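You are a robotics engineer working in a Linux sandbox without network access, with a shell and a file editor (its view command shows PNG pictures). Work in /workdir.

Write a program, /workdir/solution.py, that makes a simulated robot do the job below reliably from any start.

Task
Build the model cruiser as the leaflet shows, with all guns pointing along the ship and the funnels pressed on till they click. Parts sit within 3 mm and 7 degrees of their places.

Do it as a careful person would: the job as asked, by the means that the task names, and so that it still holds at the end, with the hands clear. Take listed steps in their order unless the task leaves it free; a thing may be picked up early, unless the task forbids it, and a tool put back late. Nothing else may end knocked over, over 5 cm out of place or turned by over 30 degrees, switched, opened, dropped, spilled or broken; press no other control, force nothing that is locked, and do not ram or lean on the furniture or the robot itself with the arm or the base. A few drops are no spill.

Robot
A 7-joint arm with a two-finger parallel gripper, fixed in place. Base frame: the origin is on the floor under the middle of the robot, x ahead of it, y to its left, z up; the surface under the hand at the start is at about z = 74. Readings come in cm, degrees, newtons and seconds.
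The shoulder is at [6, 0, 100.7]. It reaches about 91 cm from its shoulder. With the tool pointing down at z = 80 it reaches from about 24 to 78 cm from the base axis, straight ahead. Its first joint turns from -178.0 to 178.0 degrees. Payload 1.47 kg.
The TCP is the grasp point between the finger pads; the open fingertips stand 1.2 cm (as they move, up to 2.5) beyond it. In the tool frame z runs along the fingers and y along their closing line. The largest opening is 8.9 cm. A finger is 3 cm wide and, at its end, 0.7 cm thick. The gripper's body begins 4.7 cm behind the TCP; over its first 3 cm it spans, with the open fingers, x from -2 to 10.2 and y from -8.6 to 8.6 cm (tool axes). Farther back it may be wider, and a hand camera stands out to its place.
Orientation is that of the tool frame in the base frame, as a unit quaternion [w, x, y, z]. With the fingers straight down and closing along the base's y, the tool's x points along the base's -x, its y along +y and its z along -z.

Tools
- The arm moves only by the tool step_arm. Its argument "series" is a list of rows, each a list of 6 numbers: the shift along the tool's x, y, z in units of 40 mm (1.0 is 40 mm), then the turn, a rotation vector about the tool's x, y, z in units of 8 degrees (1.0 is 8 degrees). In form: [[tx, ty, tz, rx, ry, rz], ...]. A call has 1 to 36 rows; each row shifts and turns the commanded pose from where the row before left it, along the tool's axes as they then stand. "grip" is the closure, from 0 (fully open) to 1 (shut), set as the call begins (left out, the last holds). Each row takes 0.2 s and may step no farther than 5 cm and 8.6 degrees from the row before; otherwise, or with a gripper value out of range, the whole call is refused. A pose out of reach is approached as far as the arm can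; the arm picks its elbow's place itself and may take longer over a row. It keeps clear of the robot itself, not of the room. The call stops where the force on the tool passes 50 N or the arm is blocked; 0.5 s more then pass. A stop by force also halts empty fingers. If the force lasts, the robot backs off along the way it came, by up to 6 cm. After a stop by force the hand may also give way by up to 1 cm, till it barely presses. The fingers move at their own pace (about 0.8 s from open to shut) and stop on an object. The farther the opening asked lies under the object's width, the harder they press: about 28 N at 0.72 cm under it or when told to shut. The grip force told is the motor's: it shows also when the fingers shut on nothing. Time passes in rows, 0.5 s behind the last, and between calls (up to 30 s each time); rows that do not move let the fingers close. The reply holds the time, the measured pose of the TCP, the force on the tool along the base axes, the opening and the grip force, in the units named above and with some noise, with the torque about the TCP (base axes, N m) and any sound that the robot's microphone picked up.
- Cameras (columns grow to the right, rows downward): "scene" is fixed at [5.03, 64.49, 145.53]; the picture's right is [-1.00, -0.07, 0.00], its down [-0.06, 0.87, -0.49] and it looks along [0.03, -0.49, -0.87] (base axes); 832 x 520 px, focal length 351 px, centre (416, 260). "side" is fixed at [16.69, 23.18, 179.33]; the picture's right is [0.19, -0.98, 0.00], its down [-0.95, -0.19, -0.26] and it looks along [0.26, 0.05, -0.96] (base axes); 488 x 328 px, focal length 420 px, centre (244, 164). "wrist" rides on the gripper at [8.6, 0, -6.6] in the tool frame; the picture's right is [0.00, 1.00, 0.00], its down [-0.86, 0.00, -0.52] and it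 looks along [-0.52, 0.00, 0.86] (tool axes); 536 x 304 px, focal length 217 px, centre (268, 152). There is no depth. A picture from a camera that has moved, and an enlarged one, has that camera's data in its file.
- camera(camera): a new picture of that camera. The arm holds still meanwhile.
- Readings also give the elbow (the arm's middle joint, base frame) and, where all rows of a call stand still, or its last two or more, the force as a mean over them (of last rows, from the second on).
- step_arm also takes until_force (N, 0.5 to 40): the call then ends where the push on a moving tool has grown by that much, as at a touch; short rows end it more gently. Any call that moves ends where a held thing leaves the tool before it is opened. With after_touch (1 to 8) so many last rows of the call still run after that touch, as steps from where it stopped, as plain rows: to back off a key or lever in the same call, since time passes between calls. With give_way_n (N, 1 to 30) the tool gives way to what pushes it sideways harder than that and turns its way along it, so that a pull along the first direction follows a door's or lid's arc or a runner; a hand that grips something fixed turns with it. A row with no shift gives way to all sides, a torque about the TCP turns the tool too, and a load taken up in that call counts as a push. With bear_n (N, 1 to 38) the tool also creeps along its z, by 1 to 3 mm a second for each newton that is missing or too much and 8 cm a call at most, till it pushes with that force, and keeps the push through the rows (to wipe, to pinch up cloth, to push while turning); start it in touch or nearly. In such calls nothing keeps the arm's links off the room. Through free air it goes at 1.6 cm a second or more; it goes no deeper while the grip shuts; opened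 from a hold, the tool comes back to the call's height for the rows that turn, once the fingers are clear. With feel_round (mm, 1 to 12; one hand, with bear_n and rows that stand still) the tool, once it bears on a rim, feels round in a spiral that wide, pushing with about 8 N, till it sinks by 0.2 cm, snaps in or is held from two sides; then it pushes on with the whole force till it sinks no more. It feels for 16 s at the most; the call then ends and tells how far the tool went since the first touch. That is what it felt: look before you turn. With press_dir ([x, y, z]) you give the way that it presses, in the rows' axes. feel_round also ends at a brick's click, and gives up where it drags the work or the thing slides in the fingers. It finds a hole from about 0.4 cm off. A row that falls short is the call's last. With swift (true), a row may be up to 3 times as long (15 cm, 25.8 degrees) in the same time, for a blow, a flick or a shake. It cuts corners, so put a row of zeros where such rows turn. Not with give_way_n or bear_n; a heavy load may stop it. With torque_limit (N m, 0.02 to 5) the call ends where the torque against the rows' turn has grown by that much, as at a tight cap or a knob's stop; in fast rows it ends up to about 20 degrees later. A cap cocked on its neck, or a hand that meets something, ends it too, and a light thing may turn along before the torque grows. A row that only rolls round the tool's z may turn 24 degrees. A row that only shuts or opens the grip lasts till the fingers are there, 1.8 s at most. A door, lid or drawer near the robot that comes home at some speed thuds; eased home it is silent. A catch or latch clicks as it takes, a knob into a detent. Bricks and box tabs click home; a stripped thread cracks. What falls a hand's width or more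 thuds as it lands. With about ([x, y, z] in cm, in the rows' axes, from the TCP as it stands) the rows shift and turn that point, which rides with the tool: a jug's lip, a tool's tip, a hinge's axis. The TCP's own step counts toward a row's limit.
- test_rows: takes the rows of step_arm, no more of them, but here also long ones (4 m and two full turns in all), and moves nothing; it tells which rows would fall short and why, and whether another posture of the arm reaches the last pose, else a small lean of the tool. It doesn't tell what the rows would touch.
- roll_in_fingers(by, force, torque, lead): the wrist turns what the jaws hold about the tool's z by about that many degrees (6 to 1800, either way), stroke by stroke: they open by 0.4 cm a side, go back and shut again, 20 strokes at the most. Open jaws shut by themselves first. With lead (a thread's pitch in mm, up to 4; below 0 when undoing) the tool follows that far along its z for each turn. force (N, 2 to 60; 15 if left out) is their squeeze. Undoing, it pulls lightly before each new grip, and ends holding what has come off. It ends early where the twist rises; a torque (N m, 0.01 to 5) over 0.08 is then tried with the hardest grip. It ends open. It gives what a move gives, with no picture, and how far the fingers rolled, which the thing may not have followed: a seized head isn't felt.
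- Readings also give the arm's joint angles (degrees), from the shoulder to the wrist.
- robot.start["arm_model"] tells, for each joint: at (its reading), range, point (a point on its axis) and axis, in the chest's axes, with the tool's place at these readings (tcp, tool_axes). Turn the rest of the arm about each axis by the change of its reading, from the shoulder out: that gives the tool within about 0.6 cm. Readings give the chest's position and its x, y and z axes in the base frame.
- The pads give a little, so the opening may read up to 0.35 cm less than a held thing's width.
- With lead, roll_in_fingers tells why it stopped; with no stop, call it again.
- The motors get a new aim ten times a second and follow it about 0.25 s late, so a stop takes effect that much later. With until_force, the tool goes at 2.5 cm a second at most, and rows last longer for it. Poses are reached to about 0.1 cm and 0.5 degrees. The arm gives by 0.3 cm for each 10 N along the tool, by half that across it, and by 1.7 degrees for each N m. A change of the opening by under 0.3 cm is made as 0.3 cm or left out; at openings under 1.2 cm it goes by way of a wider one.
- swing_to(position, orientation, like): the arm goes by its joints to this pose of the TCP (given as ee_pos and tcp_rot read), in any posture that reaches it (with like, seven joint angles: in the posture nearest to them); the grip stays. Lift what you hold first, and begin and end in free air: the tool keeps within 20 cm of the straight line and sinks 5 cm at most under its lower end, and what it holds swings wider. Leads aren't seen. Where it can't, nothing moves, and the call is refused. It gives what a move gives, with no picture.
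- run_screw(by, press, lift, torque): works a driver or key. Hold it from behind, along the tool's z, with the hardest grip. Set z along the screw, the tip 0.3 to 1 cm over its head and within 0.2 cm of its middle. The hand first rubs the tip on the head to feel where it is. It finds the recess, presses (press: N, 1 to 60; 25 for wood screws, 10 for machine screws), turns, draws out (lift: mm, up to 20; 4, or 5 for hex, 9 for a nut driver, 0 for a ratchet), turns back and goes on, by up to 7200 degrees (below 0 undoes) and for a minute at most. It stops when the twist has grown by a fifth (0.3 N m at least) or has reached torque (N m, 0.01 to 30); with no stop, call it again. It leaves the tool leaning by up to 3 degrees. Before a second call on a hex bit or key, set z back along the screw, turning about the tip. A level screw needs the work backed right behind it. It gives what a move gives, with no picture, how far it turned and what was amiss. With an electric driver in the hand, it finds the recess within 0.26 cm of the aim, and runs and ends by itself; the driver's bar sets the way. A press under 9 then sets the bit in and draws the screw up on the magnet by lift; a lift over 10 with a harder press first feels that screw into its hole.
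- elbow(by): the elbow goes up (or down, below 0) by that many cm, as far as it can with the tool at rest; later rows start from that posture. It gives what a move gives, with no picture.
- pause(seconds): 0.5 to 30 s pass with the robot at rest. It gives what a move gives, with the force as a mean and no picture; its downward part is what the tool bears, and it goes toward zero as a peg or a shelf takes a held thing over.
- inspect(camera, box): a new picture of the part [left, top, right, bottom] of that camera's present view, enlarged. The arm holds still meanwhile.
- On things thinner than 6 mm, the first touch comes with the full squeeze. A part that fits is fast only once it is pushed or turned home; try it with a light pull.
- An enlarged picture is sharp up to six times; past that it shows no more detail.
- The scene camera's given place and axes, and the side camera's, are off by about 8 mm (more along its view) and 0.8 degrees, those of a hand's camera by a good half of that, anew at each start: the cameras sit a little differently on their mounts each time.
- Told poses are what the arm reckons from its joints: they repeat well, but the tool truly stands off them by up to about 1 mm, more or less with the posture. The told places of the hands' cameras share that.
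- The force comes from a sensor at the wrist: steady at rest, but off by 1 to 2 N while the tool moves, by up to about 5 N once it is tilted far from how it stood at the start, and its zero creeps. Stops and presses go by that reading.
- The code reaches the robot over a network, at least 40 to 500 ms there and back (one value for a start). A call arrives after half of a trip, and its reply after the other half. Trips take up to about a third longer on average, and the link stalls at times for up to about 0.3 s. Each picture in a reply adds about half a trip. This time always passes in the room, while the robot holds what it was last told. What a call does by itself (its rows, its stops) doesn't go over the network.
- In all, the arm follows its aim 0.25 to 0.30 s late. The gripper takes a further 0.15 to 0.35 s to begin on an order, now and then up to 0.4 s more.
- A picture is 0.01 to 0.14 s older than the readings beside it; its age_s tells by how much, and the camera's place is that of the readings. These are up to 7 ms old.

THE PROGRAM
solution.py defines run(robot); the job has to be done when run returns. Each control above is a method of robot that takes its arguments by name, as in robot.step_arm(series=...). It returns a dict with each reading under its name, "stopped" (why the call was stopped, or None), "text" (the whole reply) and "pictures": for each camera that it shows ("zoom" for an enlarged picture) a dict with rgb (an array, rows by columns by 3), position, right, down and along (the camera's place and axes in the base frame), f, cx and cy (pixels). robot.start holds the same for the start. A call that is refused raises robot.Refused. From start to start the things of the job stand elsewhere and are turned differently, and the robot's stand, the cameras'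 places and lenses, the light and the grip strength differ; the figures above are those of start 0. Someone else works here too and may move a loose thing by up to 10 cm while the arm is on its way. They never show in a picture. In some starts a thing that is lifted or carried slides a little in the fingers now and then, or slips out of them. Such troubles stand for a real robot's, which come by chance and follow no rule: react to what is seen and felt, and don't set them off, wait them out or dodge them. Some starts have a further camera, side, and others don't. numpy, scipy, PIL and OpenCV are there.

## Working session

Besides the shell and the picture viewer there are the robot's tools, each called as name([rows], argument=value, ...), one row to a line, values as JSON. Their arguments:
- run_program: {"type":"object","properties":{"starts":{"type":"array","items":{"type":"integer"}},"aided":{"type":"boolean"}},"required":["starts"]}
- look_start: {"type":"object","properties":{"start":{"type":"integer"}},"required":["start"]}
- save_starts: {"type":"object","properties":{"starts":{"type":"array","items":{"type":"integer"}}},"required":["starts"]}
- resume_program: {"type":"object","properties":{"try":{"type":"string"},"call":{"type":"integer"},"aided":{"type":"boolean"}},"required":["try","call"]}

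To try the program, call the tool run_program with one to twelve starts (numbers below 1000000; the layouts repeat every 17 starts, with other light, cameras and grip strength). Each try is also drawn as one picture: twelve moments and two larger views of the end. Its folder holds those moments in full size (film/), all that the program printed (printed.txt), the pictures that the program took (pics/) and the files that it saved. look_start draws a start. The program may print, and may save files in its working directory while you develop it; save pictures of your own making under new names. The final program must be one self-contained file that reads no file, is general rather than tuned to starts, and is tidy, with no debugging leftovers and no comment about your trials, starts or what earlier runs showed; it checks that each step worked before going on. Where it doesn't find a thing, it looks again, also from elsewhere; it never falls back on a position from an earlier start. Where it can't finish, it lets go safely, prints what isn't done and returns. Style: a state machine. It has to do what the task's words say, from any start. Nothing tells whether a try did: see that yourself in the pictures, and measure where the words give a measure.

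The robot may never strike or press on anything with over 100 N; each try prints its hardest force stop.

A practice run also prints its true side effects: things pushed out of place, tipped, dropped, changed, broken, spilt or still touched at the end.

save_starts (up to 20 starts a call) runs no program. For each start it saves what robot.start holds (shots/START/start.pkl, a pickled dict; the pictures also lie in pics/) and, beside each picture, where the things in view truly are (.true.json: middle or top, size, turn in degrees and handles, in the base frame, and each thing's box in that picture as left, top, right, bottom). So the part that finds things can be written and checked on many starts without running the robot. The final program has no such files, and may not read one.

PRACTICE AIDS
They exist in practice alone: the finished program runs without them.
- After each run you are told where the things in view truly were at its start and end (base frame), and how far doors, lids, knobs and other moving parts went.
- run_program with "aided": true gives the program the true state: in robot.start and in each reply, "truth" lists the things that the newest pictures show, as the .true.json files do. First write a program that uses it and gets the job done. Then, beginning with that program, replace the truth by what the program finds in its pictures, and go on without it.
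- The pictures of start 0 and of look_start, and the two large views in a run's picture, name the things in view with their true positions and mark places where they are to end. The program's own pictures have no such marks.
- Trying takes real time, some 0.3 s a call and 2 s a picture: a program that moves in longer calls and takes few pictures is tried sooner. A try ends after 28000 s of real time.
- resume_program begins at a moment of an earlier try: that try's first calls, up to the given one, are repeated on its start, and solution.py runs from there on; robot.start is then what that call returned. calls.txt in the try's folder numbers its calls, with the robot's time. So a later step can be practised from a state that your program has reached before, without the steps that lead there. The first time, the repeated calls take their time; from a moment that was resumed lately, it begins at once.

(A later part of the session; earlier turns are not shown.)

```bash
cd /workdir && cat dev/job.py
```

```text
# ---------------------------------------------------------------- the job

State = enum.Enum('State', 'FIND_HULL SURVEY CHOOSE SEARCH STUDY APPROACH GRASP CARRY RETHINK ALIGN FIND_AGAIN '
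                           'LOWER PRESS RELEASE CHECK INSPECT FINISH DONE')

SURVEY_POINTS = ((-20, 0), (-20, -20), (2, -20), (24, -20), (24, 0), (2, 0))  # on the table, in the hull's axes
SQUEEZE = 0.8  # how much narrower than a part the fingers are told to close
TOUCH = 5.0  # newtons
PRESSES = (24.0, 31.0, 38.0)  # newtons on a funnel, till it clicks
GIVE = 0.065  # cm that the arm gives for each newton
MOST_TRIES = 16  # of each seat

GRIP_MIDDLE = np.array([0.0, 0.0, 1.7])
FIRMLY_HELD = (0.1, 0.06, 0.08, 0.6, 1.2, 1.5)  # in the tool's axes
SLID = (0.5, 0.06, 0.4, 0.6, 8.0, 2.0)
SEATED = play(0.1, 0.1, 1.5, 4.0)

# Where a part is tried after it has landed on top of what it should go onto: along the line of sight, and across it.
RETRIES = [(0, 0), (0, 0), (0.14, 0), (-0.14, 0), (0, 0.14), (0, -0.14), (0.27, 0), (-0.27, 0)]


class Dropped(Exception):
    """The part has left the fingers."""


class Load:
    """A part in the fingers. If final, aim is its goal in the frame of its seat; else a pose on the mat."""

    def __init__(self, plan, width, in_hand, aim, final):
        self.thing, self.kind, self.width, self.aim, self.final = plan.thing, plan.thing.kind, width, aim, final
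        self.rough = plan.rough  # whether it has to be looked for once it is set down
        self.least_width = 0.3 if plan.rough else max(width - 0.4, plan.width - SQUEEZE + 0.25)
        self.gripped = self.in_hand = in_hand  # as it is known to have been gripped, and as it was last seen
        self.target = None  # where its foot is to end, as last seen
        self.counts = collections.Counter()


def misplacement(kind, place, wanted):
    """How far a part is from a pose, in cm and in degrees."""
    off, middle = inv(wanted) @ place, kind.shape.middle * UP
    twist = 0 if kind.folds > 2 else wrap(heading(off[:, 0]) * kind.folds) / kind.folds
    return np.linalg.norm(apply(off, middle) - middle), math.hypot(twist, angle(off[:3, 2], UP))


def fit_in_hand(bench, kind, gripped, views):
    """Fits a held part to a near and a wide view. The fit has its pose in the hand, and tells if it has slid."""
    def fit_from(in_hand, spread=SLID, shown=views, reaches=FINE, fitter=Fit):
        fit = bench.fit(Thing(kind, tool @ in_hand), shown, spread, reaches, fitter, tool @ pose(GRIP_MIDDLE))
        fit.in_hand, fit.slid = inv(tool) @ fit.place, spread is SLID
        return fit

    def slides(along_x, along_z, swings):
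        return [moved(gripped, GRIP_MIDDLE, (x, 0, z, 0, swing, 0)) for x in along_x for z in along_z for swing in swings]

    def merit(fit):
        """A long swing is unlikely, and so is a slide uphill."""
        before, after = (Thing(kind, tool @ in_hand) for in_hand in (gripped, fit.in_hand))
        swing = np.linalg.norm(six_of(inv(before.place) @ after.place)[3:])
        return (fit.match * min(fit.length / (0.6 * firm.length + 0.01), 1) - swing / 1000
                - 0.15 * (after.middle[2] > before.middle[2] + 0.5))

    tool = views[0].tool
    firm = fit_from(gripped, FIRMLY_HELD, fitter=surest_fit)
    strained = (np.abs(firm.values[:6]) > 2.5 * np.array(FIRMLY_HELD)).any()
    if firm.match > 0.8 and not strained:
        return firm
    twisted = [gripped @ flat(0, 0, 0, yaw) for yaw in (-28, -14, 14, 28) if kind in TURRETS]
    fits = [fit_from(start) for start in slides((-0.8, 0, 0.8), (0, 0.8), [0]) + slides([0], [0], (-15, 15)) + twisted]
    if max(fit.match for fit in fits + [firm]) < 0.68:
        rough = [fit_from(start, SLID, views[1:], (0.6, 0.35, 0.2))
                 for start in slides(np.arange(-2, 3) * 0.8, np.arange(-1, 3) * 0.8, range(-90, 91, 15))]
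        fits += [fit_from(fit.in_hand) for fit in sorted(rough, key=lambda f: -f.score * min(f.length, firm.length))[:5]]
    slid = max(fits, key=merit)
    return slid if merit(slid) > firm.match + (-0.02 if strained else 0.08) else firm


class Builder:
    """The state machine: each state is the method of its name, and returns the next state."""

    def __init__(self, robot):
        self.robot, self.arm, self.bench = robot, Arm(robot), Bench()
        self.wide_view = None  # of the hull and all round it
        self.spots = np.zeros((0, 3))  # places on the mat
        self.seat = self.plan = self.load = None
        self.final = False  # whether the plan ends at the seat, not on the mat
        self.lost_at, self.doubtful = None, []
        self.changed = self.knocked = False  # what may have happened to the ship since it was last looked over
        self.tries = collections.Counter()
        self.clicked, self.given_up = set(), set()  # names of seats

    def run(self):
        state = State.FIND_HULL
        if RESUME: state = restore(self)  #DEV
        while state is not State.DONE:
            log('STATE', state.name, self.seat.name if self.seat else '', self.robot.calls)  #DEV
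            if state is State.CHOOSE: checkpoint(self)  #DEV
            if state is State.CHOOSE and time.process_time() > 1500: state = State.FINISH  #DEV
            try:
                state = getattr(self, state.name.lower())()
            except Dropped:
                log('DROPPED', self.load.kind.name, state.name, self.held().middle, sound(self.arm.text))  #DEV
                self.knocked |= self.over_ship(self.held().middle, 5)
                self.shun_grasp()
                state, self.load = self.lose(self.held().middle), None
            except (self.robot.Refused, ArithmeticError, AttributeError, LookupError, TypeError, ValueError, cv2.error) as error:
                import traceback; log('FAULT', traceback.format_exc())  #DEV
                print('The step %s broke off: %s' % (state.name, error))
                state = self.after_fault()
        undone = [seat.name for seat in SEATS if not self.is_done(seat)]
        print('Not done: ' + '; '.join(undone) if undone else 'The cruiser is built.')

    # What the states share

    def built(self):
        """The hull and the parts that are in their seats, by name."""
        return {t.seat.name if t.seat else 'hull': t for t in self.bench.things if t.seat or t.kind is HULL}

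    def is_done(self, seat):
        return seat.name in self.built() and (seat.kind is not FUNNEL or seat.name in self.clicked)

    def loose(self, *kinds):
        return [t for t in self.bench.things if t.kind in kinds and not t.seat]

    def over_ship(self, point, margin=0.0):
        return bool((np.abs(apply(inv(self.bench.hull.place), point)[:2]) < HULL.shape.high[:2] + margin).all())

    def missing(self):
        kinds = [seat.kind for seat in SEATS] + [HOLDER]
        for thing in self.bench.things:
            if thing.kind in kinds:
                kinds.remove(thing.kind)
        return kinds

    def lose(self, point, tumbled=True):
        """Begins a search for something that was last known near a point; one view may do if it is likely to stand."""
        self.lost_at, self.tries['search'] = point, int(tumbled)
        return State.SEARCH

    def look_for(self, thing, tumbled=False):
        """Begins a search for a thing that is not where it was thought to be."""
        self.rise()
        self.bench = self.bench.without(thing)
        return self.lose(thing.middle, tumbled or not as_supplied(thing))

    def after_fault(self):
        """Where to go on after a step has broken off; after several such faults the job is given up."""
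        self.tries['faults'] += 1
        if self.tries['faults'] > 4:
            return State.FINISH if self.tries['faults'] < 7 else State.DONE
        if self.bench.white is None:
            return State.FIND_HULL
        self.knocked = True
        return State.RETHINK if self.load else State.CHOOSE

    def shun_grasp(self):
        self.bench.shunned += ((self.plan.thing.kind, inv(self.plan.in_hand)[:3, :3]),)

    def miss(self):
        """After a plan that did not get hold of its part: another grasp is favoured, and the surroundings looked at."""
        self.shun_grasp()
        self.rise()
        return self.lose(self.plan.thing.middle, tumbled=not as_supplied(self.plan.thing))

    def seat_place(self, seat):
        under = [self.seat_place(other) for other in SEATS if other.name == seat.base]
        return (under[0] if under else self.bench.hull.place) @ seat.offset

    def held(self):
        return Thing(self.load.kind, self.arm.pose @ self.load.in_hand)

    def goal(self):
        return self.seat_place(self.seat) @ self.load.aim if self.load.final else self.load.aim

    def height(self):
        return self.held().place[2, 3] - self.load.target[2]

    def check_load(self):
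        if self.load and self.arm.opening < self.load.least_width:
            raise Dropped

    def travel(self, goal):
        """Takes the hand and its load to a tool pose; False if it does not get there."""
        if self.arm.out_of_posture(45 if self.load else 30):
            self.rise()
        return self.take_route(goal)

    def take_route(self, goal):
        arm, load = self.arm, self.load
        carried = ((load.kind.shape, load.in_hand), (2 * SWING,) * load.rough + (SWING, ROOM)) if load else ()
        route = None if goal is None else self.bench.route(arm.polar(), polar(goal), arm.opening, *carried)
        if route is None:
            log('NO ROUTE', goal is None)  #DEV
            return False
        if TROUBLE and self.load: route = trouble(self, route)  #DEV
        way = [arm.pose] + route
        arm.follow(route)
        self.check_load()
        if arm.is_at(goal):
            return True
        log('NOT THERE', six_of(inv(arm.pose) @ goal), Posture(goal).joints, arm.force)  #DEV
        if arm.stopped or np.linalg.norm(arm.force) > TOUCH:
            here = int(np.argmin([np.abs(tool - arm.pose).sum() for tool in way]))
            arm.straight(*way[max(here - 2, 0):max(here, 1)][::-1])
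            self.knocked = True
            self.check_load()
        return False

    def rise(self):
        """Takes the hand up into free air, and sets the arm's posture right there."""
        high = self.arm.polar()
        high[1:5] = np.clip(high[1], 42, 62), max(high[2], TABLE + (38 if self.load else 32)), 0, 0
        high[5] = np.clip(high[5], -120, 120)
        self.take_route(from_polar(high))
        if self.arm.pose[2, 3] > TABLE + 27:
            self.arm.straighten()

    def lift(self):
        """Takes a part that has just been gripped up from where it lies."""
        load, start, rise = self.load, self.arm.pose, lift_of(self.load.kind)
        way = way_out(self.bench, self.plan.pick, self.plan.width, (load.kind.shape, self.plan.in_hand), rise, SIDESTEPS)
        log('LIFT', way)  #DEV
        self.arm.straight(*(shifted(start, by) for by in way or [rise * UP]), step=0.8)
        self.check_load()

    def overlook(self, point, distance=41, twist=0, lean=20, width=51):
        """A view of a point from above, square to the hull but for twist; None if the hand cannot get there."""
        twist += wrap(heading(self.bench.hull.place[:, 1]) - heading(point - SHOULDER))
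        if self.travel(self.bench.viewpoint(point, distance, twist, lean, self.arm.opening)):
            return self.arm.look(point, width) if width else self.arm.look()
        return None

    def overlook_all(self, twist=0):
        frame = on_table(self.bench.hull)
        views = [self.overlook(apply(frame, (x, y, 0)), twist=twist) for x, y in SURVEY_POINTS]
        return [view for view in views if view]

    def move_ship(self, place):
        change = place @ inv(self.bench.hull.place)
        for thing in self.built().values():
            thing.place = change @ thing.place

    def locate_base(self, seat, views, scene):
        """The pose of what a seat is on, as these near views show it; None if the ship is not as expected."""
        built, point = self.built(), self.seat_place(seat)[:3, 3]
        ship = scene.fit_together(built.values(), views, pose(point), play(0.15, 0.08, 0.15, 0.3), FINE)
        log('SHIP', ship.match, ship.values)  #DEV
        if ship.match < 0.55:
            return None
        base = Thing(built[seat.base].kind, ship.change @ built[seat.base].place)
        scene = scene.without(built[seat.base])
        if base.kind is MAST:
            fit = scene.fit(base, views, play(0.04, 0.02, 1.5, 0.1), FINE, frame=pose(base.place[:3, 3]))
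        else:
            fit = scene.fit(base, views, play(0.04, 0.03, 0.15, 0.1 if base.kind is HULL else 0.7), FINE[2:], frame=pose(point))
        log('BASE', fit.match, fit.values)  #DEV
        if np.linalg.norm(ship.values[:2]) > 0.15 or abs(ship.values[5]) > 0.3:
            self.move_ship(moved(built['hull'].place, point, ship.values[:6] * (1, 1, 0, 0, 0, 1)))
        return fit.place

    def look_at_load(self):
        """Near and wide views of the load and what lies under it, and the load's fit to them."""
        arm, load, held = self.arm, self.load, self.held()
        foot = held.place[:3, 3]
        under = foot - min(np.linalg.norm(self.goal()[:3, 3] + load.kind.lead * UP - foot), 2.5) * UP
        views = [arm.look(foot if load.kind is MAST else (held.middle + foot + under) / 3, 13), arm.look(held.middle, 34)]
        self.check_load()
        dump('align', self, views)  #DEV
        fit = fit_in_hand(self.bench, load.kind, load.gripped, views)
        log('HELD', load.kind.name, fit.match, fit.values)  #DEV
        if fit.slid: log('SLID', load.kind.name, six_of(shifted(fit.in_hand, -GRIP_MIDDLE) @ inv(shifted(load.gripped, -GRIP_MIDDLE))))  #DEV
        if fit.match > 0.45:
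            load.in_hand = fit.in_hand
            load.gripped = fit.in_hand if fit.slid else load.gripped
        return views, fit

    def judge(self, thing, views):
        """Fits a part that was put in its seat. The fit has its place on the ship, and tells if it sits right."""
        seat, kind = thing.seat, thing.kind
        base = self.locate_base(seat, views, self.bench)
        wanted, scene = self.seat_place(seat) if base is None else base @ seat.offset, self.bench.without(thing)
        expected = Thing(kind, wanted)
        fit = scene.fit(expected, views, SEATED, FINE)
        if kind in TURRETS:  # it may have turned on its peg
            yaws = (-6, 6) if fit.match > 0.7 else range(6, 360, 12)
            turned = [scene.fit(Thing(kind, wanted @ flat(0, 0, 0, yaw)), views, SEATED, FINE[1:], Fit) for yaw in yaws]
            fit = max([fit] + turned, key=lambda f: f.match + 0.03 * (f is fit))
        if fit.match < 0.7:
            fit = max(fit, scene.fit(expected, views, ANYHOW, (0.9,) + FINE), key=lambda f: f.match)
        distance, turned = misplacement(kind, fit.place, wanted)
        leaning = kind in (MAST, TUB) and angle((wanted if kind is TUB else fit.place)[:3, 2], UP) > 1.5
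        fit.right, fit.on_ship = fit.match > 0.55 and distance < 0.24 and turned < 4.5 and not leaning, base is not None
< truncated lines 292-489 >
...pop(), []
        for twist in (0, 110, -110):
            size = thing.shape.radius
            if self.travel(self.bench.viewpoint(thing.middle, 19 + size, twist, 0, self.arm.opening, thing)):
                views.append(self.arm.look(thing.middle, 3 * size + 12))
        if views:
            self.bench = self.bench.without(thing)
            dump('study', self, views)  #DEV
            fit = which_way_up(self.bench, thing, views)
            log('STUDIED', thing.kind.name, fit.score, fit.match, fit.thing.middle, fit.place[2, :3])  #DEV
            self.bench.things += [fit.thing] if fit.score > CLEARLY and fit.match > 0.58 else []
        return self.search_on()

    def approach(self):
        arm, plan, thing = self.arm, self.plan, self.plan.thing
        stand = backed(plan.pick)
        if self.bench.in_view(thing, stand, plan.opening) < (0.3 if thing.kind in (DECKHOUSE, MAST) else 0.6):
            stand = self.bench.viewpoint(thing.middle, 22, polar(stand)[5], 0, plan.opening, thing)
        if plan.opening < arm.opening or self.bench.clearance(arm.pose, plan.opening) >= ROOM:
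            arm.set_fingers(plan.opening)
        if not self.travel(stand):
            return self.miss()
        arm.set_fingers(plan.opening)
        view = arm.look(thing.middle, 3.5 * (thing.shape.radius + 0.9))
        spread = ANYHOW if not as_supplied(thing) else IN_HOLDER if thing.kind is MAST else ON_TABLE
        fit, scene = self.bench.fit(thing, [view], spread, FINE), self.bench.without(thing)
        if is_there(fit) and fit.score < 0.7 and thing.kind.folds == 1:  # it may point another way than it seemed to
            turned = [Thing(thing.kind, fit.place @ flat(0, 0, 0, yaw)) for yaw in range(12, 360, 12)]
            fit = max([fit] + [scene.fit(t, [view], spread, FINE, Fit) for t in turned], key=lambda f: f.score)
        log('SEEN', fit.score, fit.match, fit.values); keep('pick', view, [Thing(thing.kind, fit.place)], self.bench.without(thing).things)  #DEV
        if not is_there(fit):
            if thing.seat:
                self.knocked = True
                return State.CHOOSE
            arm.straight(backed(arm.pose, 3))
            return self.look_for(thing)
        change, shift = fit.place @ inv(thing.place), Thing(thing.kind, fit.place).middle - thing.middle
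        thing.place = fit.place
        if np.linalg.norm(shift) > 0.6 or np.linalg.norm(six_of(change)[3:]) > 8:
            return State.CHOOSE
        self.plan = plan._replace(pick=change @ plan.pick)
        return State.GRASP

    def grasp(self):
        arm, plan = self.arm, self.plan
        if not arm.is_at(backed(plan.pick)) and not self.travel(backed(plan.pick)):
            return self.miss()
        arm.straight(backed(plan.pick, 2.6), step=1.0)
        arm.straight(plan.pick, step=0.25, until_force=TOUCH)
        off = (inv(arm.pose) @ plan.pick)[:3, 3]
        if np.linalg.norm(off) < 0.25:
            arm.set_fingers(0 if plan.rough else plan.width - SQUEEZE)
            off = (inv(arm.pose) @ plan.pick)[:3, 3]
            log('GRIP', arm.opening, plan.width, arm.squeeze, off)  #DEV
            if arm.opening > 0.5 if plan.rough else abs(arm.opening - plan.width) < 0.45:
                aim = inv(self.seat_place(self.seat)) @ plan.goal if self.final else plan.goal
                self.load = Load(plan, arm.opening, shifted(plan.in_hand, off * (1, 0, 1)), aim, self.final)
                self.bench, self.changed, arm.clicked = self.bench.without(plan.thing), True, False
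                if plan.thing.seat:
                    return State.PRESS
                self.lift()
                return State.CARRY
            arm.set_fingers(plan.opening)
        log('MISSED', off)  #DEV
        arm.straight(backed(arm.pose))
        return self.miss()

    def carry(self):
        """Brings the part over its goal, so high that it touches nothing however it may have slid on the way."""
        load, bench, shape = self.load, self.bench, self.load.kind.shape
        load.counts['looks'] = 0
        hover = stand_off = shifted(self.goal() @ inv(load.in_hand), (load.kind.lead + HOVER) * UP)
        for up in np.arange(0.8, 10, 0.8):
            higher = from_polar(drawn_in(polar(shifted(hover, up * UP)))[0])
            if bench.gap(shape, stand_off @ load.in_hand, SWING) == SWING or \
                    bench.clearance(higher, load.width, (shape, load.in_hand), 0.2) < 0.2:
                break
            stand_off = higher
        if self.travel(stand_off):
            return State.ALIGN
        self.look_at_load()
        self.rise()
        return State.RETHINK

    def rethink(self):
        """Finds another way to the seat for the part as it now lies in the hand, or else a place on the mat."""
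        load, bench = self.load, self.bench
        load.counts['rethinks'] += 1
        if load.final and load.counts['rethinks'] < 5:
            goals = in_all_turns(load.kind, [(10 * up, shifted(self.seat_place(self.seat), up * UP)) for up in (0, 0.1, 0.2)])
            goal = plan_release(bench, load.kind, load.in_hand, load.width, goals)
            if goal is not None:
                load.aim = inv(self.seat_place(self.seat)) @ goal
                return State.CARRY
        load.final = False
        load.counts['spots'] += 1
        places = free_frames(bench, self.held(), self.spots)[load.counts['spots'] // 2:]
        for rough, frames in itertools.product((load.rough, True), places):
            goals = [(cost + 4 * (1 - rest[2, 2]) + 8 * up, shifted(frame @ rest, up * UP))
                     for rest in ([as_it_lies(self.held())] if rough else rests(load.kind))
                     for up in (0, 0.3, 0.8, 1.5) for cost, frame in frames]
            aim = plan_release(bench, load.kind, load.in_hand, load.width, in_all_turns(load.kind, goals))
            if aim is not None:
                load.aim, load.rough = aim, rough
                return State.CARRY
        return State.FINISH

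    def align(self):
        """Looks at the part in the fingers and at its seat, and brings the one just over the other."""
        arm, load, before = self.arm, self.load, self.held()
        kind, lead = load.kind, load.kind.lead if load.final else 0.0
        if load.rough:
            load.target = load.aim[:3, 3]
            return State.LOWER
        load.counts['looks'] += 1
        views, fit = self.look_at_load()
        held, goal = self.held(), self.goal()
        if fit.match <= 0.45 and load.final:
            load.final = False
            return State.RETHINK
        if fit.slid:
            tool = goal @ inv(load.in_hand)
            if np.linalg.norm(six_of(inv(before.place) @ held.place)[3:]) > 8 or \
                    tightness(self.bench, Thing(kind, goal), tool, load.width, load.width + LET_GO, lead + HOVER) == np.inf:
                return State.RETHINK
        load.target = goal[:3, 3]
        if load.final:
            base = self.locate_base(self.seat, views, self.bench.plus(held))
            if base is None:
                return State.FIND_AGAIN
            goal = base @ self.seat.offset @ load.aim
            load.target = base[:3, 3] + self.seat.offset[:3, 3] if kind is TUB else goal[:3, 3]
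            keep('align', views[0], [held, Thing(self.built()[self.seat.base].kind, base)], self.bench.without(self.built()[self.seat.base]).things)  #DEV

        entry = shifted(goal, lead * (goal[:3, 2] if kind is TUB else UP) + 0.5 * UP)
        error = np.linalg.norm((held.place[:3, 3] - entry[:3, 3])[:2])
        log('ERROR', error, six_of(inv(entry) @ held.place))  #DEV
        again = load.final and load.counts['looks'] < 6 and (load.counts['looks'] < 2 or error > 0.3)
        if again or not load.final or misplacement(HULL, held.place, entry)[1] > 0.7:
            tool = entry @ inv(load.in_hand)
            above = shifted(tool, np.clip(arm.pose[2, 3] - tool[2, 3], 0, HOVER - 0.5) * UP)
            arm.straight(above, tool, step=0.5, until_force=1.5 * TOUCH)
            self.check_load()
            if load.final and (arm.stopped or np.linalg.norm(arm.force) > 1.2 * TOUCH):  # something is in the way
                log('IN THE WAY', arm.force)  #DEV
                self.tries[self.seat.name] += 3
                load.final, self.knocked = False, True
                self.rise()
                return State.RETHINK
        if again:
            return State.ALIGN
        sight = unit((held.place - views[0].camera)[:3, 3] * (1, 1, 0))
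        self.centre(entry[:3, 3] + RETRIES[load.counts['landings'] % len(RETRIES)] @ np.array([sight, np.cross(UP, sight)]))
        return State.LOWER

    def centre(self, point):
        """Shifts the hand on the level till the foot of its load is over a point."""
        for _ in range(3):
            error = (point - self.held().place[:3, 3]) * (1, 1, 0)
            if np.abs(error).max() > 0.06:
                self.arm.shift(error)
        self.check_load()
        log('LEFT', (point - self.held().place[:3, 3])[:2])  #DEV

    def find_again(self):
        """Looks for the ship where it is not as expected."""
        self.tries['find again'] += 1
        twist = 40 * (self.tries['find again'] % 3 - 1)
        view = self.overlook(self.bench.hull.place[:3, 3] - DECK * UP, 46, twist, 20, None)
        score, place = find_hull(view) if view else (0, None)
        if score > 0.3:
            self.move_ship(place)
            fit = self.bench.fit_together(self.built().values(), [view], pose(place[:3, 3]), LEVEL, (1.2, 0.6, 0.4, 0.2))
            self.move_ship(fit.change @ place)
        log('FOUND AGAIN', score, six_of(self.bench.hull.place))  #DEV
        self.knocked = True
        if not self.load:
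            return State.CHOOSE
        self.load.counts['rethinks'] += 2
        return State.RETHINK

    def lower(self):
        """Sets the part down, and tells from the height of the touch whether it has gone onto its seat."""
        arm, load = self.arm, self.load
        kind, lead = load.kind, load.kind.lead
        if kind is TUB and load.final and arm.shift(-2 * UP, step=0.1, until_force=TOUCH):
            self.centre(load.target)
        arm.shift(-(self.height() + 0.3) * UP, step=0.1, until_force=TOUCH)
        self.check_load()
        height = self.height()
        log('DOWN', height, arm.force, bool(arm.stopped), sound(arm.text))  #DEV
        if not load.final:
            return State.RELEASE
        if height < (0.3 if kind is FUNNEL else min(0.4 * lead, 0.35)):
            return State.PRESS if kind is FUNNEL else State.RELEASE
        load.counts['landings'] += 1
        if lead < 1 and height < lead + 0.5:
            # The touch shows how far off the part was misjudged along the line of sight.
            ray = self.held().middle - (arm.pose @ CAMERA)[:3, 3]
            excess = height - np.clip(height, lead - 0.15, lead)
            load.gripped = load.in_hand = shifted(load.in_hand, -excess / ray[2] * ray @ arm.pose[:3, :3])
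        arm.shift(max(lead + 0.5 - self.height() + GIVE * arm.force[2], 0.3) * UP, step=0.5)
        self.check_load()
        if load.counts['landings'] < len(RETRIES):
            load.counts['looks'] = 1
            return State.ALIGN
        load.final = False
        return State.RETHINK

    def press(self):
        """Pushes a funnel home, harder each time, till it is heard to click."""
        arm = self.arm
        for push in PRESSES:
            if not arm.clicked:
                arm.shift(-1.3 * GIVE * push * UP, step=0.1, until_force=push - max(arm.force[2], 0))
                self.check_load()
                log('PRESS', self.held().place[2, 3] - self.seat_place(self.seat)[2, 3], arm.force, bool(arm.stopped), sound(arm.text))  #DEV
        if arm.clicked:
            self.clicked.add(self.seat.name)
        else:
            self.tries[self.seat.name] += 2
        return State.RELEASE

    def release(self):
        arm, load, thing = self.arm, self.load, self.load.thing
        if arm.force[2] > 3:
            arm.shift(GIVE * (arm.force[2] - 1.5) * UP, step=0.3)
        thing.place, self.load = self.held().place, None
        self.bench.things.append(thing)
        if thing.kind in (MAST, TUB):  # a mast has to come to rest upright before the fingers leave it
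            arm.set_fingers(load.width + 0.3)
            arm.wait(1.0)
        arm.set_fingers(load.width + LET_GO)
        arm.straight(backed(arm.pose, 1.5), backed(arm.pose), step=1.0)
        if load.final:
            thing.seat, thing.place = self.seat, self.seat_place(self.seat)
            return State.CHECK
        thing.place = shifted(load.aim, (TABLE - lowest(thing.shape, load.aim)) * UP)
        return self.look_for(thing) if load.rough else State.CHOOSE

    def check(self):
        """Makes sure that the part sits right, in doubt also from another side."""
        thing = self.built()[self.seat.name]
        fit = self.examine(thing, (None, 90, -90))
        if not fit or not fit.on_ship:
            return State.FIND_AGAIN
        if not fit.right:
            self.unseat(thing, fit)
        return self.lose(self.lost_at) if not fit.right and self.missing() else State.CHOOSE

    def inspect(self):
        """Looks the whole ship over, and closely at each part that seems not to sit right."""
        self.changed = self.knocked = False
        self.tries['inspections'] += 1
        if self.tries['inspections'] > 20:
            return State.CHOOSE
        right, missing = set(), len(self.missing())
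        for x, twist in ((-14, -110), (0, -110), (14, -110), (14, 110), (0, 110), (-14, 110)):
            point = apply(self.bench.hull.place, (x, 0, 3))
            due = [t for t in self.built().values() if t.seat and t not in right and
                   abs(apply(inv(self.bench.hull.place), t.middle)[0] - x) <= 7]
            view = self.overlook(point, 25, twist, 0, 34) if due else None
            if view: dump('inspect', self, [view])  #DEV
            right.update(t for t in due if view and self.bench.in_view(t, view.tool, view.opening) > 0.4
                         and self.judge(t, [view]).right)
        for seat in SEATS:
            thing = self.built().get(seat.name)
            fit = self.examine(thing, (0, 90, -90)) if thing and thing not in right and seat.name not in self.given_up else None
            if fit and not fit.right:
                self.unseat(thing, fit)
        return self.lose(self.lost_at) if len(self.missing()) > missing else State.CHOOSE

    def finish(self):
        if self.load:
            self.arm.shift((TABLE - lowest(self.load.kind.shape, self.held().place)) * UP, step=0.4, until_force=TOUCH)
            self.load.final, self.load.aim = False, self.held().place
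            self.release()
        self.rise()
        return State.DONE


def run(robot):
    robot = Counting(robot)  #DEV
    Builder(robot).run()
```

```bash
cd /workdir && sed -n 290,492p dev/job.py
```

```text
        leaning = kind in (MAST, TUB) and angle((wanted if kind is TUB else fit.place)[:3, 2], UP) > 1.5
        fit.right, fit.on_ship = fit.match > 0.55 and distance < 0.24 and turned < 4.5 and not leaning, base is not None
        log('CHECK', seat.name, fit.right, fit.match, fit.values, np.array([distance, turned])); keep('check', views[0], [Thing(kind, fit.place)], scene.things)  #DEV
        fit.place = self.seat_place(seat) @ inv(wanted) @ fit.place
        return fit

    def examine(self, thing, twists):
        """The best judgement of a part from near by, with the hand as it is or turned by these twists; or None."""
        arm, fits = self.arm, []
        for twist in twists:
            if any(fit.right and fit.on_ship for fit in fits) or sum(fit.match > 0.7 for fit in fits) == 2:
                break
            if self.bench.in_view(thing, arm.pose, arm.opening) > 0.2 if twist is None else self.travel(
                    self.bench.viewpoint(thing.middle, 20, wrap(arm.polar()[5] + twist), 0, arm.opening, thing)):
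                views = [arm.look(thing.middle, 3.5 * (thing.shape.radius + 1.2)), arm.look(thing.middle, 34)]
                dump('check', self, views)  #DEV
                fits.append(self.judge(thing, views))
        return max(fits, key=lambda fit: fit.match + 0.1 * fit.right + 0.1 * fit.on_ship, default=None)

    def unseat(self, thing, fit):
        """Counts a part as loose again, with all that stands on it; as missing if the fit has not found it."""
        log('WRONG', thing.seat.name)  #DEV
        riders = [t for t in self.built().values() if t.seat and t.seat.base == thing.seat.name]
        if any(t.seat and t.seat.name in self.clicked for t in [thing] + riders):
            print('The %s is out of place and cannot be taken off.' % thing.seat.name)
            self.given_up.add(thing.seat.name)
            return
        for rider in riders:
            self.unseat(rider, None)
        thing.seat = None
        if fit and fit.match > 0.6:
            thing.place = fit.place
        elif fit:
            self.look_for(thing)

    def forget_moved(self, views):
        """Takes the loose things off the bench that these views would have to show, but do not."""
        for thing in self.loose(*KINDS):
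            showing = [view for view in views if view.shows(apply(thing.place, thing.shape.corners)).all()
                       and self.bench.in_view(thing, view.tool, view.opening) > 0.7]
            if showing and not is_there(self.bench.fit(thing, showing, ANYHOW, (0.4, 0.25, 0.15))):
                log('GONE', thing.kind.name, thing.middle)  #DEV
                self.bench = self.bench.without(thing)

    def find_seated(self, views):
        """Counts a missing part as in its seat where the views show it there; the ship is then due to be looked over."""
        for seat in SEATS:
            built = self.built()
            if self.tries[seat.name] and seat.name not in built and seat.base in built and seat.kind in self.missing():
                thing = Thing(seat.kind, self.seat_place(seat))
                fit = self.bench.fit(thing, views, SEATED, FINE[1:4])
                log('IN SEAT?', seat.name, fit.score, fit.match, fit.values)  #DEV
                if is_there(fit) and fit.match > 0.6 and not self.bench.overlaps(thing):
                    thing.seat, self.knocked = seat, True
                    self.bench.things.append(thing)

    def plan_for(self, seat):
        """The next plan toward filling a seat, and whether it ends there."""
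        bench, goals, plan = self.bench, in_all_turns(seat.kind, [(0.0, self.seat_place(seat))]), None
        strays = sorted((t for t in self.loose(*KINDS) if is_perched(t)), key=lambda t: -t.middle[2])
        if strays and [t.kind for t in strays] != [seat.kind]:
            plan = next(filter(None, (plan_aside(bench, stray, self.spots) for stray in strays)), None)
            if plan:
                return plan, False
        if seat.name in self.built():
            return plan_move(bench, self.built()[seat.name], goals), True
        parts = [t for t in strays if t.kind is seat.kind] or self.loose(seat.kind)
        for part in parts:
            plan = plan_move(bench, part, goals, plan.cost if plan else np.inf) or plan
        for part in sorted(parts, key=as_supplied, reverse=True) if not plan or plan.cost > 11 else ():
            detour = plan_detour(bench, part, self.spots, goals, plan.cost - 3 if plan else 20)
            if detour:
                return detour, False
        return (plan, True) if plan else (next(filter(None, map(self.clear_way, parts)), None), False)

    def clear_way(self, part):
        """A plan that takes a part that cannot go to its seat, or a loose part that is near it, to a free place."""
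        gaps = {t: gap_between(part.shape, part.place, t.shape, t.place, 6.0)
                for t in self.loose(*KINDS) if t is not part and not t.shoved}
        near = sorted((t for t in gaps if gaps[t] < 6.0), key=lambda t: gaps[t] - t.middle[2])
        for thing in near + [part] if can_grip(self.bench.without(*near), part) else [part] + near:
            plan = plan_aside(self.bench, thing, self.spots)
            if plan:
                thing.shoved = True
                return plan
        return None

    def fetch_early(self):
        """A plan that takes a part to a free place before the growing ship gets in the way of the hand, or None."""
        fixed = self.bench.without(*self.loose(*KINDS))
        for part in self.loose(*KINDS):
            if part.kind.grips and not part.may_wait and not is_perched(part) and self.tries['fetch'] < 20:
                earlier = SEATS[:max(k for k, seat in enumerate(SEATS) if seat.kind is part.kind)]
                grown = fixed.plus(*(Thing(s.kind, self.seat_place(s)) for s in earlier if s.name not in self.built()))
                now, later = can_grip(fixed, part), can_grip(grown, part)
                if not now or not later or later.cost > now.cost + 1.5:
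                    plan = plan_aside(self.bench, part, self.spots)
                    log('FETCH', part.kind.name, now and now.cost, later and later.cost, bool(plan))  #DEV
                    if plan:
                        self.tries['fetch'] += 1
                        return plan
                part.may_wait = True
        return None

    # The states

    def find_hull(self):
        guesses = [find_hull(View(picture, opening=self.arm.opening if name == 'wrist' else None))
                   for name, picture in self.robot.start['pictures'].items()]
        points = [place[:3, 3] - DECK * UP for score, place in sorted(guesses, key=lambda g: -g[0]) if score > 0.3]
        points += [from_polar((bearing, 60, TABLE, 0, 0, 0))[:3, 3] for bearing in (0, 40, 80, -40, -80)]
        for point in points:
            for _ in range(2):
                if not self.travel(self.bench.viewpoint(point, 46, 0, 20)):
                    break
                self.arm.straighten()
                self.wide_view = self.arm.look()
                score, place = find_hull(self.wide_view)
                if score < 0.48:
                    break
                if np.linalg.norm((place[:3, 3] - point)[:2]) < 8:
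                    place = self.bench.fit(Thing(HULL, place), [self.wide_view], LEVEL, (1.2, 0.6, 0.4)).place
                    self.bench.things = [Thing(HULL, place)]
                    return State.SURVEY
                point = place[:3, 3] - DECK * UP
        return State.FINISH

    def survey(self):
        bench, hull = self.bench, self.bench.hull
        obstacles, self.spots = find_surroundings(self.wide_view, hull)
        bench.things += obstacles
        views = self.overlook_all()
        self.arm.straighten()
        near = [self.overlook(apply(hull.place, (x, 0, 0)), 24, twist, 0, 28)
                for x, twist in ((-13, -110), (13, -110), (13, 110), (-13, 110))]
        of_hull = [view for view in [self.wide_view] + views + near
                   if view and view.shows(apply(hull.place, hull.shape.points)).mean() > 0.25]
        calibration = calibrate(hull, of_hull)
        if calibration is None:
            self.tries['survey'] += 1
            return State.FIND_HULL if self.tries['survey'] < 3 else State.FINISH
        hull.place, self.arm.mount = calibration
        for view in views + of_hull:
            view.remount(self.arm.mount)
        bench.white = np.median([colour for view in of_hull for paint, colour, area, upward in view.paints(hull)
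                                 if paint == 'white' and upward > 0.9 and area > 200], axis=0)
        find_things(bench, views, self.missing())
        return State.SEARCH if self.missing() else State.CHOOSE

    def choose(self):
        self.seat = seat = next((s for s in SEATS if not self.is_done(s) and s.name not in self.given_up
                                 and s.base in self.built()), None)
        shuts_in = seat and seat.kind in (DECKHOUSE, BRIDGE) and not self.tries[seat.name]  # the small turrets
        if self.knocked or self.changed and (shuts_in or not seat):
            return State.INSPECT
        if not seat:
            return State.FINISH
        self.plan, self.final = self.fetch_early(), False
        if not self.plan and self.tries[seat.name] < MOST_TRIES:
            self.tries[seat.name] += 1
            self.plan, self.final = self.plan_for(seat)
        if not self.plan and self.tries[seat.name] < MOST_TRIES and seat.name not in self.built():
            self.tries[seat.name] += MOST_TRIES // 3
            parts = self.loose(seat.kind)
            log('NO PLAN', seat.name, len(parts))  #DEV
            return self.look_for(parts[-1], tumbled=True) if parts else self.lose(self.lost_at)
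        if not self.plan:
            log('GIVEN UP', seat.name)  #DEV
            self.given_up.add(seat.name)
            return State.CHOOSE
        log('PLAN', show(self.plan), self.final)  #DEV
        return State.APPROACH

    def search(self):
        """Looks for what is missing or has moved: first round the place where it was lost, then everywhere."""
        turn_of_search = self.tries['search']
        self.tries['search'] += 1
        if self.lost_at is not None and turn_of_search < 2:
            sides = [(110, 30, 0), (-110, 30, 0), (0, 30, 10)] if turn_of_search else [(0, 34, 20)]
            point = np.r_[self.lost_at[:2], TABLE + DECK * self.over_ship(self.lost_at, 2)]
            views = list(filter(None, (self.overlook(point, distance, twist, lean, 44) for twist, distance, lean in sides)))
        else:
            views = self.overlook_all(twist=(60, -60, 0)[turn_of_search % 3])
        dump('search', self, views)  #DEV
        self.forget_moved(views)
        self.find_seated(views)
        known, tumbled = len(self.bench.things), len(views) > 1
        find_things(self.bench, views, self.missing(), tumbled)
        log('SEARCHED', [k.name for k in self.missing()])  #DEV
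        self.doubtful = [t for t in self.bench.things[known:] if tumbled and not (t.kind in (HOLDER, MAST) and as_supplied(t))]
        return self.search_on()

    def search_on(self):
        if self.doubtful:
            return State.STUDY
        return State.SEARCH if self.missing() and self.tries['search'] < 5 else State.CHOOSE

    def study(self):
        """Looks closely, from up to three sides, at a part that a search has found: is it one, and which way up?"""
        thing, views = self.doubtful.pop(), []
        for twist in (0, 110, -110):
            size = thing.shape.radius
            if self.travel(self.bench.viewpoint(thing.middle, 19 + size, twist, 0, self.arm.opening, thing)):
```

```bash
cd /workdir && cat dev/plan.py
```

```text
# ---------------------------------------------------------------- choosing a grasp

# How a thing gets to a goal: the grip's width, the opening to come with, and the thing's pose in the hand.
Plan = collections.namedtuple('Plan', 'cost thing width opening pick in_hand goal rough')

BACK = 5.0  # the hand comes and goes this far along its fingers
HOVER = 1.6  # above what a part goes onto
LET_GO = 0.8  # how much wider than the part the fingers open
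SPARES = (1.7, 0.9)  # how much wider they come to it
STEEPEST = 63.0
SIDESTEPS = np.c_[circle(3.5, 8), np.zeros(8)]  # ways to draw a part out from under something
PAD_SPOTS = np.stack(np.meshgrid(np.arange(-2.4, 2.5, 0.2), np.arange(-0.5, 3.0, 0.05)), -1).reshape(-1, 2)


def lift_of(kind):
    return max(3.5, kind.lead + 0.8)


def backed(tool, by=BACK):
    return tool @ pose((0, 0, -by))


def comings_and_goings(tools, rise):
    """Tool poses as they are, then raised, then backed off."""
    return np.array([tools, pose(rise * UP) @ tools, backed(tools)])


def eased(bench, tools, pivots, rise, most):
    """For each tool pose, its cost and a small sideways roll about its pivot that helps the arm to reach it."""
    def costs_of(poses):
        arm = Posture(comings_and_goings(poses, rise))
        lean = arm.lean[:len(poses)]
        costs = arm.strain.reshape(3, -1).max(0) + (lean / 32) ** 2 + lean / 60
        return np.where(lean < STEEPEST, costs, np.inf), arm.stretch.reshape(3, -1).max(0)

    rolls = np.tile(np.eye(4), (len(tools), 1, 1))
    costs, stretch = costs_of(tools)
    far = np.flatnonzero((stretch > FULL_STRETCH - 0.5) & (stretch < FULL_STRETCH + 0.5 * most))
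    for share in (-1, -0.5, 0.5, 1) if len(far) else ():
        roll = np.tile(np.eye(4), (len(far), 1, 1))
        roll[:, :3, :3] = Rotation.from_rotvec(unit(np.cross(UP, tools[far, :3, 1])) * share * most * DEG).as_matrix()
        roll[:, :3, 3] = pivots[far] - np.einsum('nij,nj->ni', roll[:, :3, :3], pivots[far])
        trial = costs_of(roll @ tools[far])[0] + 1 + 3 * abs(share)
        better = trial < costs[far]
        costs[far[better]], rolls[far[better]] = trial[better], roll[better]
    able = np.isfinite(costs)
    if able.any():
        costs[able] += np.where(bench.arm_clear((rolls @ tools)[able]), 0, np.inf)
    return costs, rolls


def pad_placings(grip, grasp, floors):
    """(cost, grasp) for a few ways to lay the pads on a part; floors are planes, in its frame, to keep above."""
    tip, length, rotation = fingertip(grip.width), grip.span[1] - grip.span[0], grasp[:3, :3]
    middles, upright = np.c_[PAD_SPOTS[:, 0], 0 * PAD_SPOTS[:, 0], tip - PAD_SPOTS[:, 1]], grip.frame[:3, 2] @ rotation
    line = middles[:, None] + np.linspace(-0.48, 0.48, 25)[:, None] * length * upright
    across, along = grip.skew * np.abs(upright[::-2])
    touching = ((np.abs(line[..., 0]) < PAD_HALF - 0.12 - across)
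                & (line[..., 2] < tip - 0.06 - along) & (line[..., 2] > tip - 3.4))
    contact = touching.mean(1) * length
    off_middle = np.abs((line[..., 0] * touching).sum(1)) / touching.sum(1).clip(1)
    costs = np.where(contact < 0.35, np.inf, 5 * (1 - contact / min(0.85 * length, 2.0)).clip(0) ** 2)
    costs += 0.4 * off_middle ** 2 + 0.15 * PAD_SPOTS[:, 1]
    corners = np.array([(x, y * (grip.width / 2 + 1.3), tip) for x in (-PAD_HALF, PAD_HALF) for y in (-1, 1)])
    for plane in np.array(floors) @ grasp:
        height = plane[3] + (corners @ plane[:3]).min() - middles @ plane[:3]
        costs += np.where(height < 0.02, np.inf, 25 * (0.34 - height).clip(0) ** 2 + 6 * (height < 0.1))
    bands = np.digitize(PAD_SPOTS[:, 0], (-1.1, -0.7, -0.3, 0.3, 0.7, 1.1))
    best = sorted((np.argmin(np.where(bands == band, costs, np.inf)) for band in range(7)), key=costs.__getitem__)
    return [(costs[k], grasp @ pose(-middles[k])) for k in best if np.isfinite(costs[k])]


def way_out(bench, tool, width, load, rise, sidesteps):
    """The shifts, each from the start, by which a load gets up by rise: straight, or after a sidestep; or None."""
    def clear(by, carried, margin=0.08):
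        return bench.clearance(shifted(tool, by), width, carried, margin) >= margin

    if clear(rise / 2 * UP, None) and clear(rise * UP, load, 0.2):
        return [rise * UP]
    for step in sidesteps:
        way = [0.4 * UP, step + 0.4 * UP, step + rise * UP]
        if (clear(way[2], load, 0.5) and np.isfinite(Posture([shifted(tool, by) for by in way]).strain).all()
                and all(clear(share * step + way[0], load) for share in (0.25, 0.5, 0.75, 1))):
            return way
    return None


def tightness(bench, part, tool, width, opening, rise, sidesteps=()):
    """The cost of the room round a hand that comes to a part or leaves it, and that holds it up by rise."""
    whole, load = bench.plus(part), (part.shape, inv(tool) @ part.place)
    if (not np.isfinite(Posture(comings_and_goings(tool, rise)).strain).all()
            or any(whole.clearance(backed(tool, by), opening, None, 0.08) < 0.08 for by in (0, 1.5, 3, BACK))
            or bench.clearance(tool, width, None, 0.08) < 0.08):
        return np.inf
    way = way_out(bench, tool, width, load, rise, sidesteps)
    if way is None:
        return np.inf
    return 2 * (len(way) - 1) + 3 * (1 - bench.clearance(shifted(tool, 0.5 * UP), opening, None, 0.75) / 0.75) ** 2


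def rough_grips(thing):
    """Grips from all sides on a thing as it lies; it may turn as the fingers close."""
    grips = []
    for way in range(0, 180, 8):
        x, y, z = apply(flat(0, 0, 0, -way) @ as_it_lies(thing), thing.shape.cloud).T
        ends = x < x.min() + 0.1, x > x.max() - 0.1
        sides, width = [y[end].mean() for end in ends], np.ptp(x)
        middle = turn(UP, way)[:2, :2] @ (x.min() + width / 2, np.mean(sides))
        if width < WIDEST - 0.9:
            grips.append(Grip(way, middle, width, (0, min(z[end].max() for end in ends)), 6 * np.ptp(sides) / width,
                              min(np.ptp(sides) / 2, 0.7), inv(as_it_lies(thing))))
    return grips


def plan_move(bench, thing, goals, most=np.inf, rough=False):
    """The cheapest plan, if one costs less than most, that takes a thing to one of the goals (cost, pose)."""
    kind, bench, grasps = thing.kind, bench.without(thing), []
    for grip, flip in itertools.product(rough_grips(thing) if rough else kind.grips, (-90, 90)):
        level = grip.frame @ flat(*grip.middle, np.mean(grip.span), grip.heading + flip) @ np.diag([-1.0, 1, -1, 1])
        if abs((thing.place @ level)[2, 1]) < 0.45:
            pitched = [level @ nudge((0, 0, 0, 0, pitch, 0)) for pitch in np.arange(-180, 180, 2.5 if rough else 7.5)]
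            grasps += [(grip, grasp) for grasp in pitched if (thing.place @ grasp)[2, 2] < -math.cos(STEEPEST * DEG)]
    if not grasps or not goals:
        return None
    tools = np.array([backed(grasp, 2.0) for _, grasp in grasps])
    anchors = apply(thing.place, [grasp[:3, 3] for _, grasp in grasps])
    pick_costs, pick_rolls = eased(bench, thing.place @ tools, anchors, lift_of(kind), 10.0)
    shunned = [way for other, way in bench.shunned if other is kind]
    pick_costs += [grip.cost + 1.5 * sum(np.abs(grasp[:3, :3] - way).max() < 0.3 for way in shunned) for grip, grasp in grasps]
    pairs = np.array(list(itertools.product(np.flatnonzero(np.isfinite(pick_costs)), range(len(goals))))).reshape(-1, 2)
    if not len(pairs):
        return None
    places = np.array([place for _, place in goals])[pairs[:, 1]]
    costs, rolls = eased(bench, places @ tools[pairs[:, 0]], places[:, :3, 3], kind.lead + HOVER, 5.0)
    costs += [pick_costs[g] + goals[k][0] for g, k in pairs]

    known, best = {}, None

    def room(place, tool, width, opening, at_start):
        key = (np.round(tool, 2) + 0.0).tobytes(), opening, at_start
        if key not in known:
            rise, sidesteps = (lift_of(kind), SIDESTEPS) if at_start else (kind.lead + HOVER, ())
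            known[key] = tightness(bench, Thing(kind, place), tool, width, opening, rise, sidesteps)
        return known[key]

    @functools.lru_cache(None)
    def placings(g, *floors):
        under = (pick_rolls[g] @ thing.place)[2] - (0, 0, 0, lowest(kind.shape, thing.place))
        return pad_placings(*grasps[g], (under,) + floors)

    @functools.lru_cache(None)
    def gets_at(g):
        width, start = grasps[g][0].width, pick_rolls[g] @ thing.place
        return any(room(thing.place, start @ laid, width, min(width + SPARES[-1], WIDEST), True) < np.inf
                   for _, laid in placings(g))

    for n in np.argsort(costs):
        if costs[n] >= most or len(known) > 6000:
            break
        g, goal = pairs[n, 0], rolls[n] @ places[n]
        grip, start = grasps[g][0], pick_rolls[g] @ thing.place
        level = places[n, 2, 3] if places[n, 2, 3] > TABLE + DECK - 0.5 and kind is not TUB else TABLE
        for cost, laid in placings(g, tuple((goal[2] - (0, 0, 0, level)).round(3))) if gets_at(g) else ():
            cost += costs[n]
            if cost < most:
                cost += room(goal, goal @ laid, grip.width, grip.width + LET_GO, False)
            for spare in SPARES if cost < most else ():
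                opening = min(grip.width + spare, WIDEST)
                total = cost + 0.4 * (SPARES[0] - spare) + room(thing.place, start @ laid, grip.width, opening, True)
                if total < most and gap_between(hand(grip.width + 0.35), laid, kind.shape, np.eye(4), 0.05) >= 0.05:
                    most, best = total - 0.05, Plan(total, thing, grip.width, opening, start @ laid, inv(laid), goal, rough)
    return best


def plan_release(bench, kind, in_hand, width, goals):
    """The best of the goals (cost, pose) for a part that is in the hand already, or None."""
    places = np.array([place for _, place in goals]).reshape(-1, 4, 4)
    costs, rolls = eased(bench, places @ inv(in_hand), places[:, :3, 3], kind.lead + HOVER, 5.0)
    costs += [cost for cost, _ in goals]
    best, most = None, np.inf
    for n in np.argsort(costs)[:200]:
        if costs[n] < most:
            there = Thing(kind, rolls[n] @ places[n])
            cost = costs[n] + tightness(bench, there, there.place @ inv(in_hand), width, width + LET_GO, kind.lead + HOVER)
            if cost < most:
                best, most = there.place, cost - 0.05
    return best


def in_all_turns(kind, goals):
    """Goals (cost, pose) for a kind of part, each in all the turns in which the part looks the same."""
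    return [(cost, place @ flat(0, 0, 0, 360 * k / kind.folds)) for cost, place in goals for k in range(kind.folds)]


def free_frames(bench, thing, spots):
    """For a few handy places on the mat, the (cost, level frame) of each turn in which the thing has room there."""
    def distances(clouds):
        return spatial.cKDTree(np.concatenate(clouds)[:, :2]).query(points)[0]

    outline, yaws = apply(rests(thing.kind)[0], thing.shape.cloud)[:, :2], np.arange(0, 360, 30)
    outline = outline[np.unique((outline / 1.2).round(), axis=0, return_index=True)[1]]
    points = spots[:, None, None, :2] + np.array([outline @ turn(UP, yaw)[:2, :2].T for yaw in yaws])
    clouds = {t: apply(t.place, t.shape.cloud) for t in bench.without(thing).things if t.kind.name != 'obstacle'}
    gaps = distances(list(clouds.values())).min(2)
    to_tall = distances([cloud for t, cloud in clouds.items() if t.kind in (HULL, HOLDER, MAST)]).min(2)
    costs = np.where((gaps > 1.5) & (distances([spots]).max(2) < 4), np.maximum(4.5 - gaps, 10 - to_tall).clip(0), np.inf)
    reach = np.linalg.norm((spots - SHOULDER)[:, :2], axis=1)
    merits = np.abs(reach - 50) / 8 + np.linalg.norm(spots - thing.middle, axis=1) / 50
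    merits += (costs.min(1) + np.median(costs.clip(0, 12), axis=1)) / 2
    chosen = []
    for k in np.argsort(merits)[:np.isfinite(merits).sum()]:
        if len(chosen) < 5 and all(np.linalg.norm(spots[k] - spots[other]) > 5 for other in chosen):
            chosen.append(k)
    return [sorted(((cost / 2, flat(*spots[k], yaw)) for cost, yaw in zip(costs[k], yaws) if cost < np.inf),
                   key=lambda stop: stop[0]) for k in chosen]


def stops_for(thing, frames):
    """(cost, pose) of the ways to set a thing down in these frames that leave it no farther from upright."""
    return [(cost + 2 * (1 - rest[2, 2]), frame @ rest) for rest in rests(thing.kind)
            if rest[2, 2] > thing.place[2, 2] - 0.4 and np.abs(rest[2, :3]).max() > 0.99
            for cost, frame in frames[:1 if thing.kind.folds > 2 and abs(rest[2, 2]) > 0.99 else None]]


def can_grip(bench, thing):
    return plan_move(bench, thing, [(0.0, thing.place)])


def plan_detour(bench, thing, spots, goals, most):
    """The first of the fewest moves on the mat after which one, for less than most, takes a thing to a goal."""
    best, kind, scene = None, thing.kind, bench.without(thing)
    falls = (0,) if as_supplied(thing) else (0, 0.5, 1.0)  # leaning fingers may have to let go of a low part early
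    for frames in free_frames(bench, thing, spots) if can_grip(bench, thing) else ():
        stops, ahead = stops_for(thing, frames), goals
        for limit in (most,) if as_supplied(thing) else (most, np.inf, np.inf):
            plans = [plan_move(scene, Thing(kind, place), ahead, limit) for _, place in stops]
            ahead = in_all_turns(kind, [(cost + plan.cost + 8 * fall, shifted(place, fall * UP))
                                        for (cost, place), plan in zip(stops, plans) if plan for fall in falls])
            stops = [stop for stop, plan in zip(stops, plans) if not plan]
            best = plan_move(bench, thing, ahead, best.cost if best else np.inf) or best
            if best:
                break
        if best and (best.cost < 18 or not as_supplied(thing)):
            break
    return best


def plan_aside(bench, thing, spots):
    """A plan that takes a thing to a free place on the mat, with a rough grip if no proper one reaches it."""
    places = free_frames(bench, thing, spots)
    plans = (plan_move(bench, thing, in_all_turns(thing.kind, stops_for(thing, frames))[::step], rough=rough)
             for rough, step, some in ((False, 1, places), (True, 1 + thing.kind.folds // 12, places[:2])) for frames in some)
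    return next(filter(None, plans), None)
```

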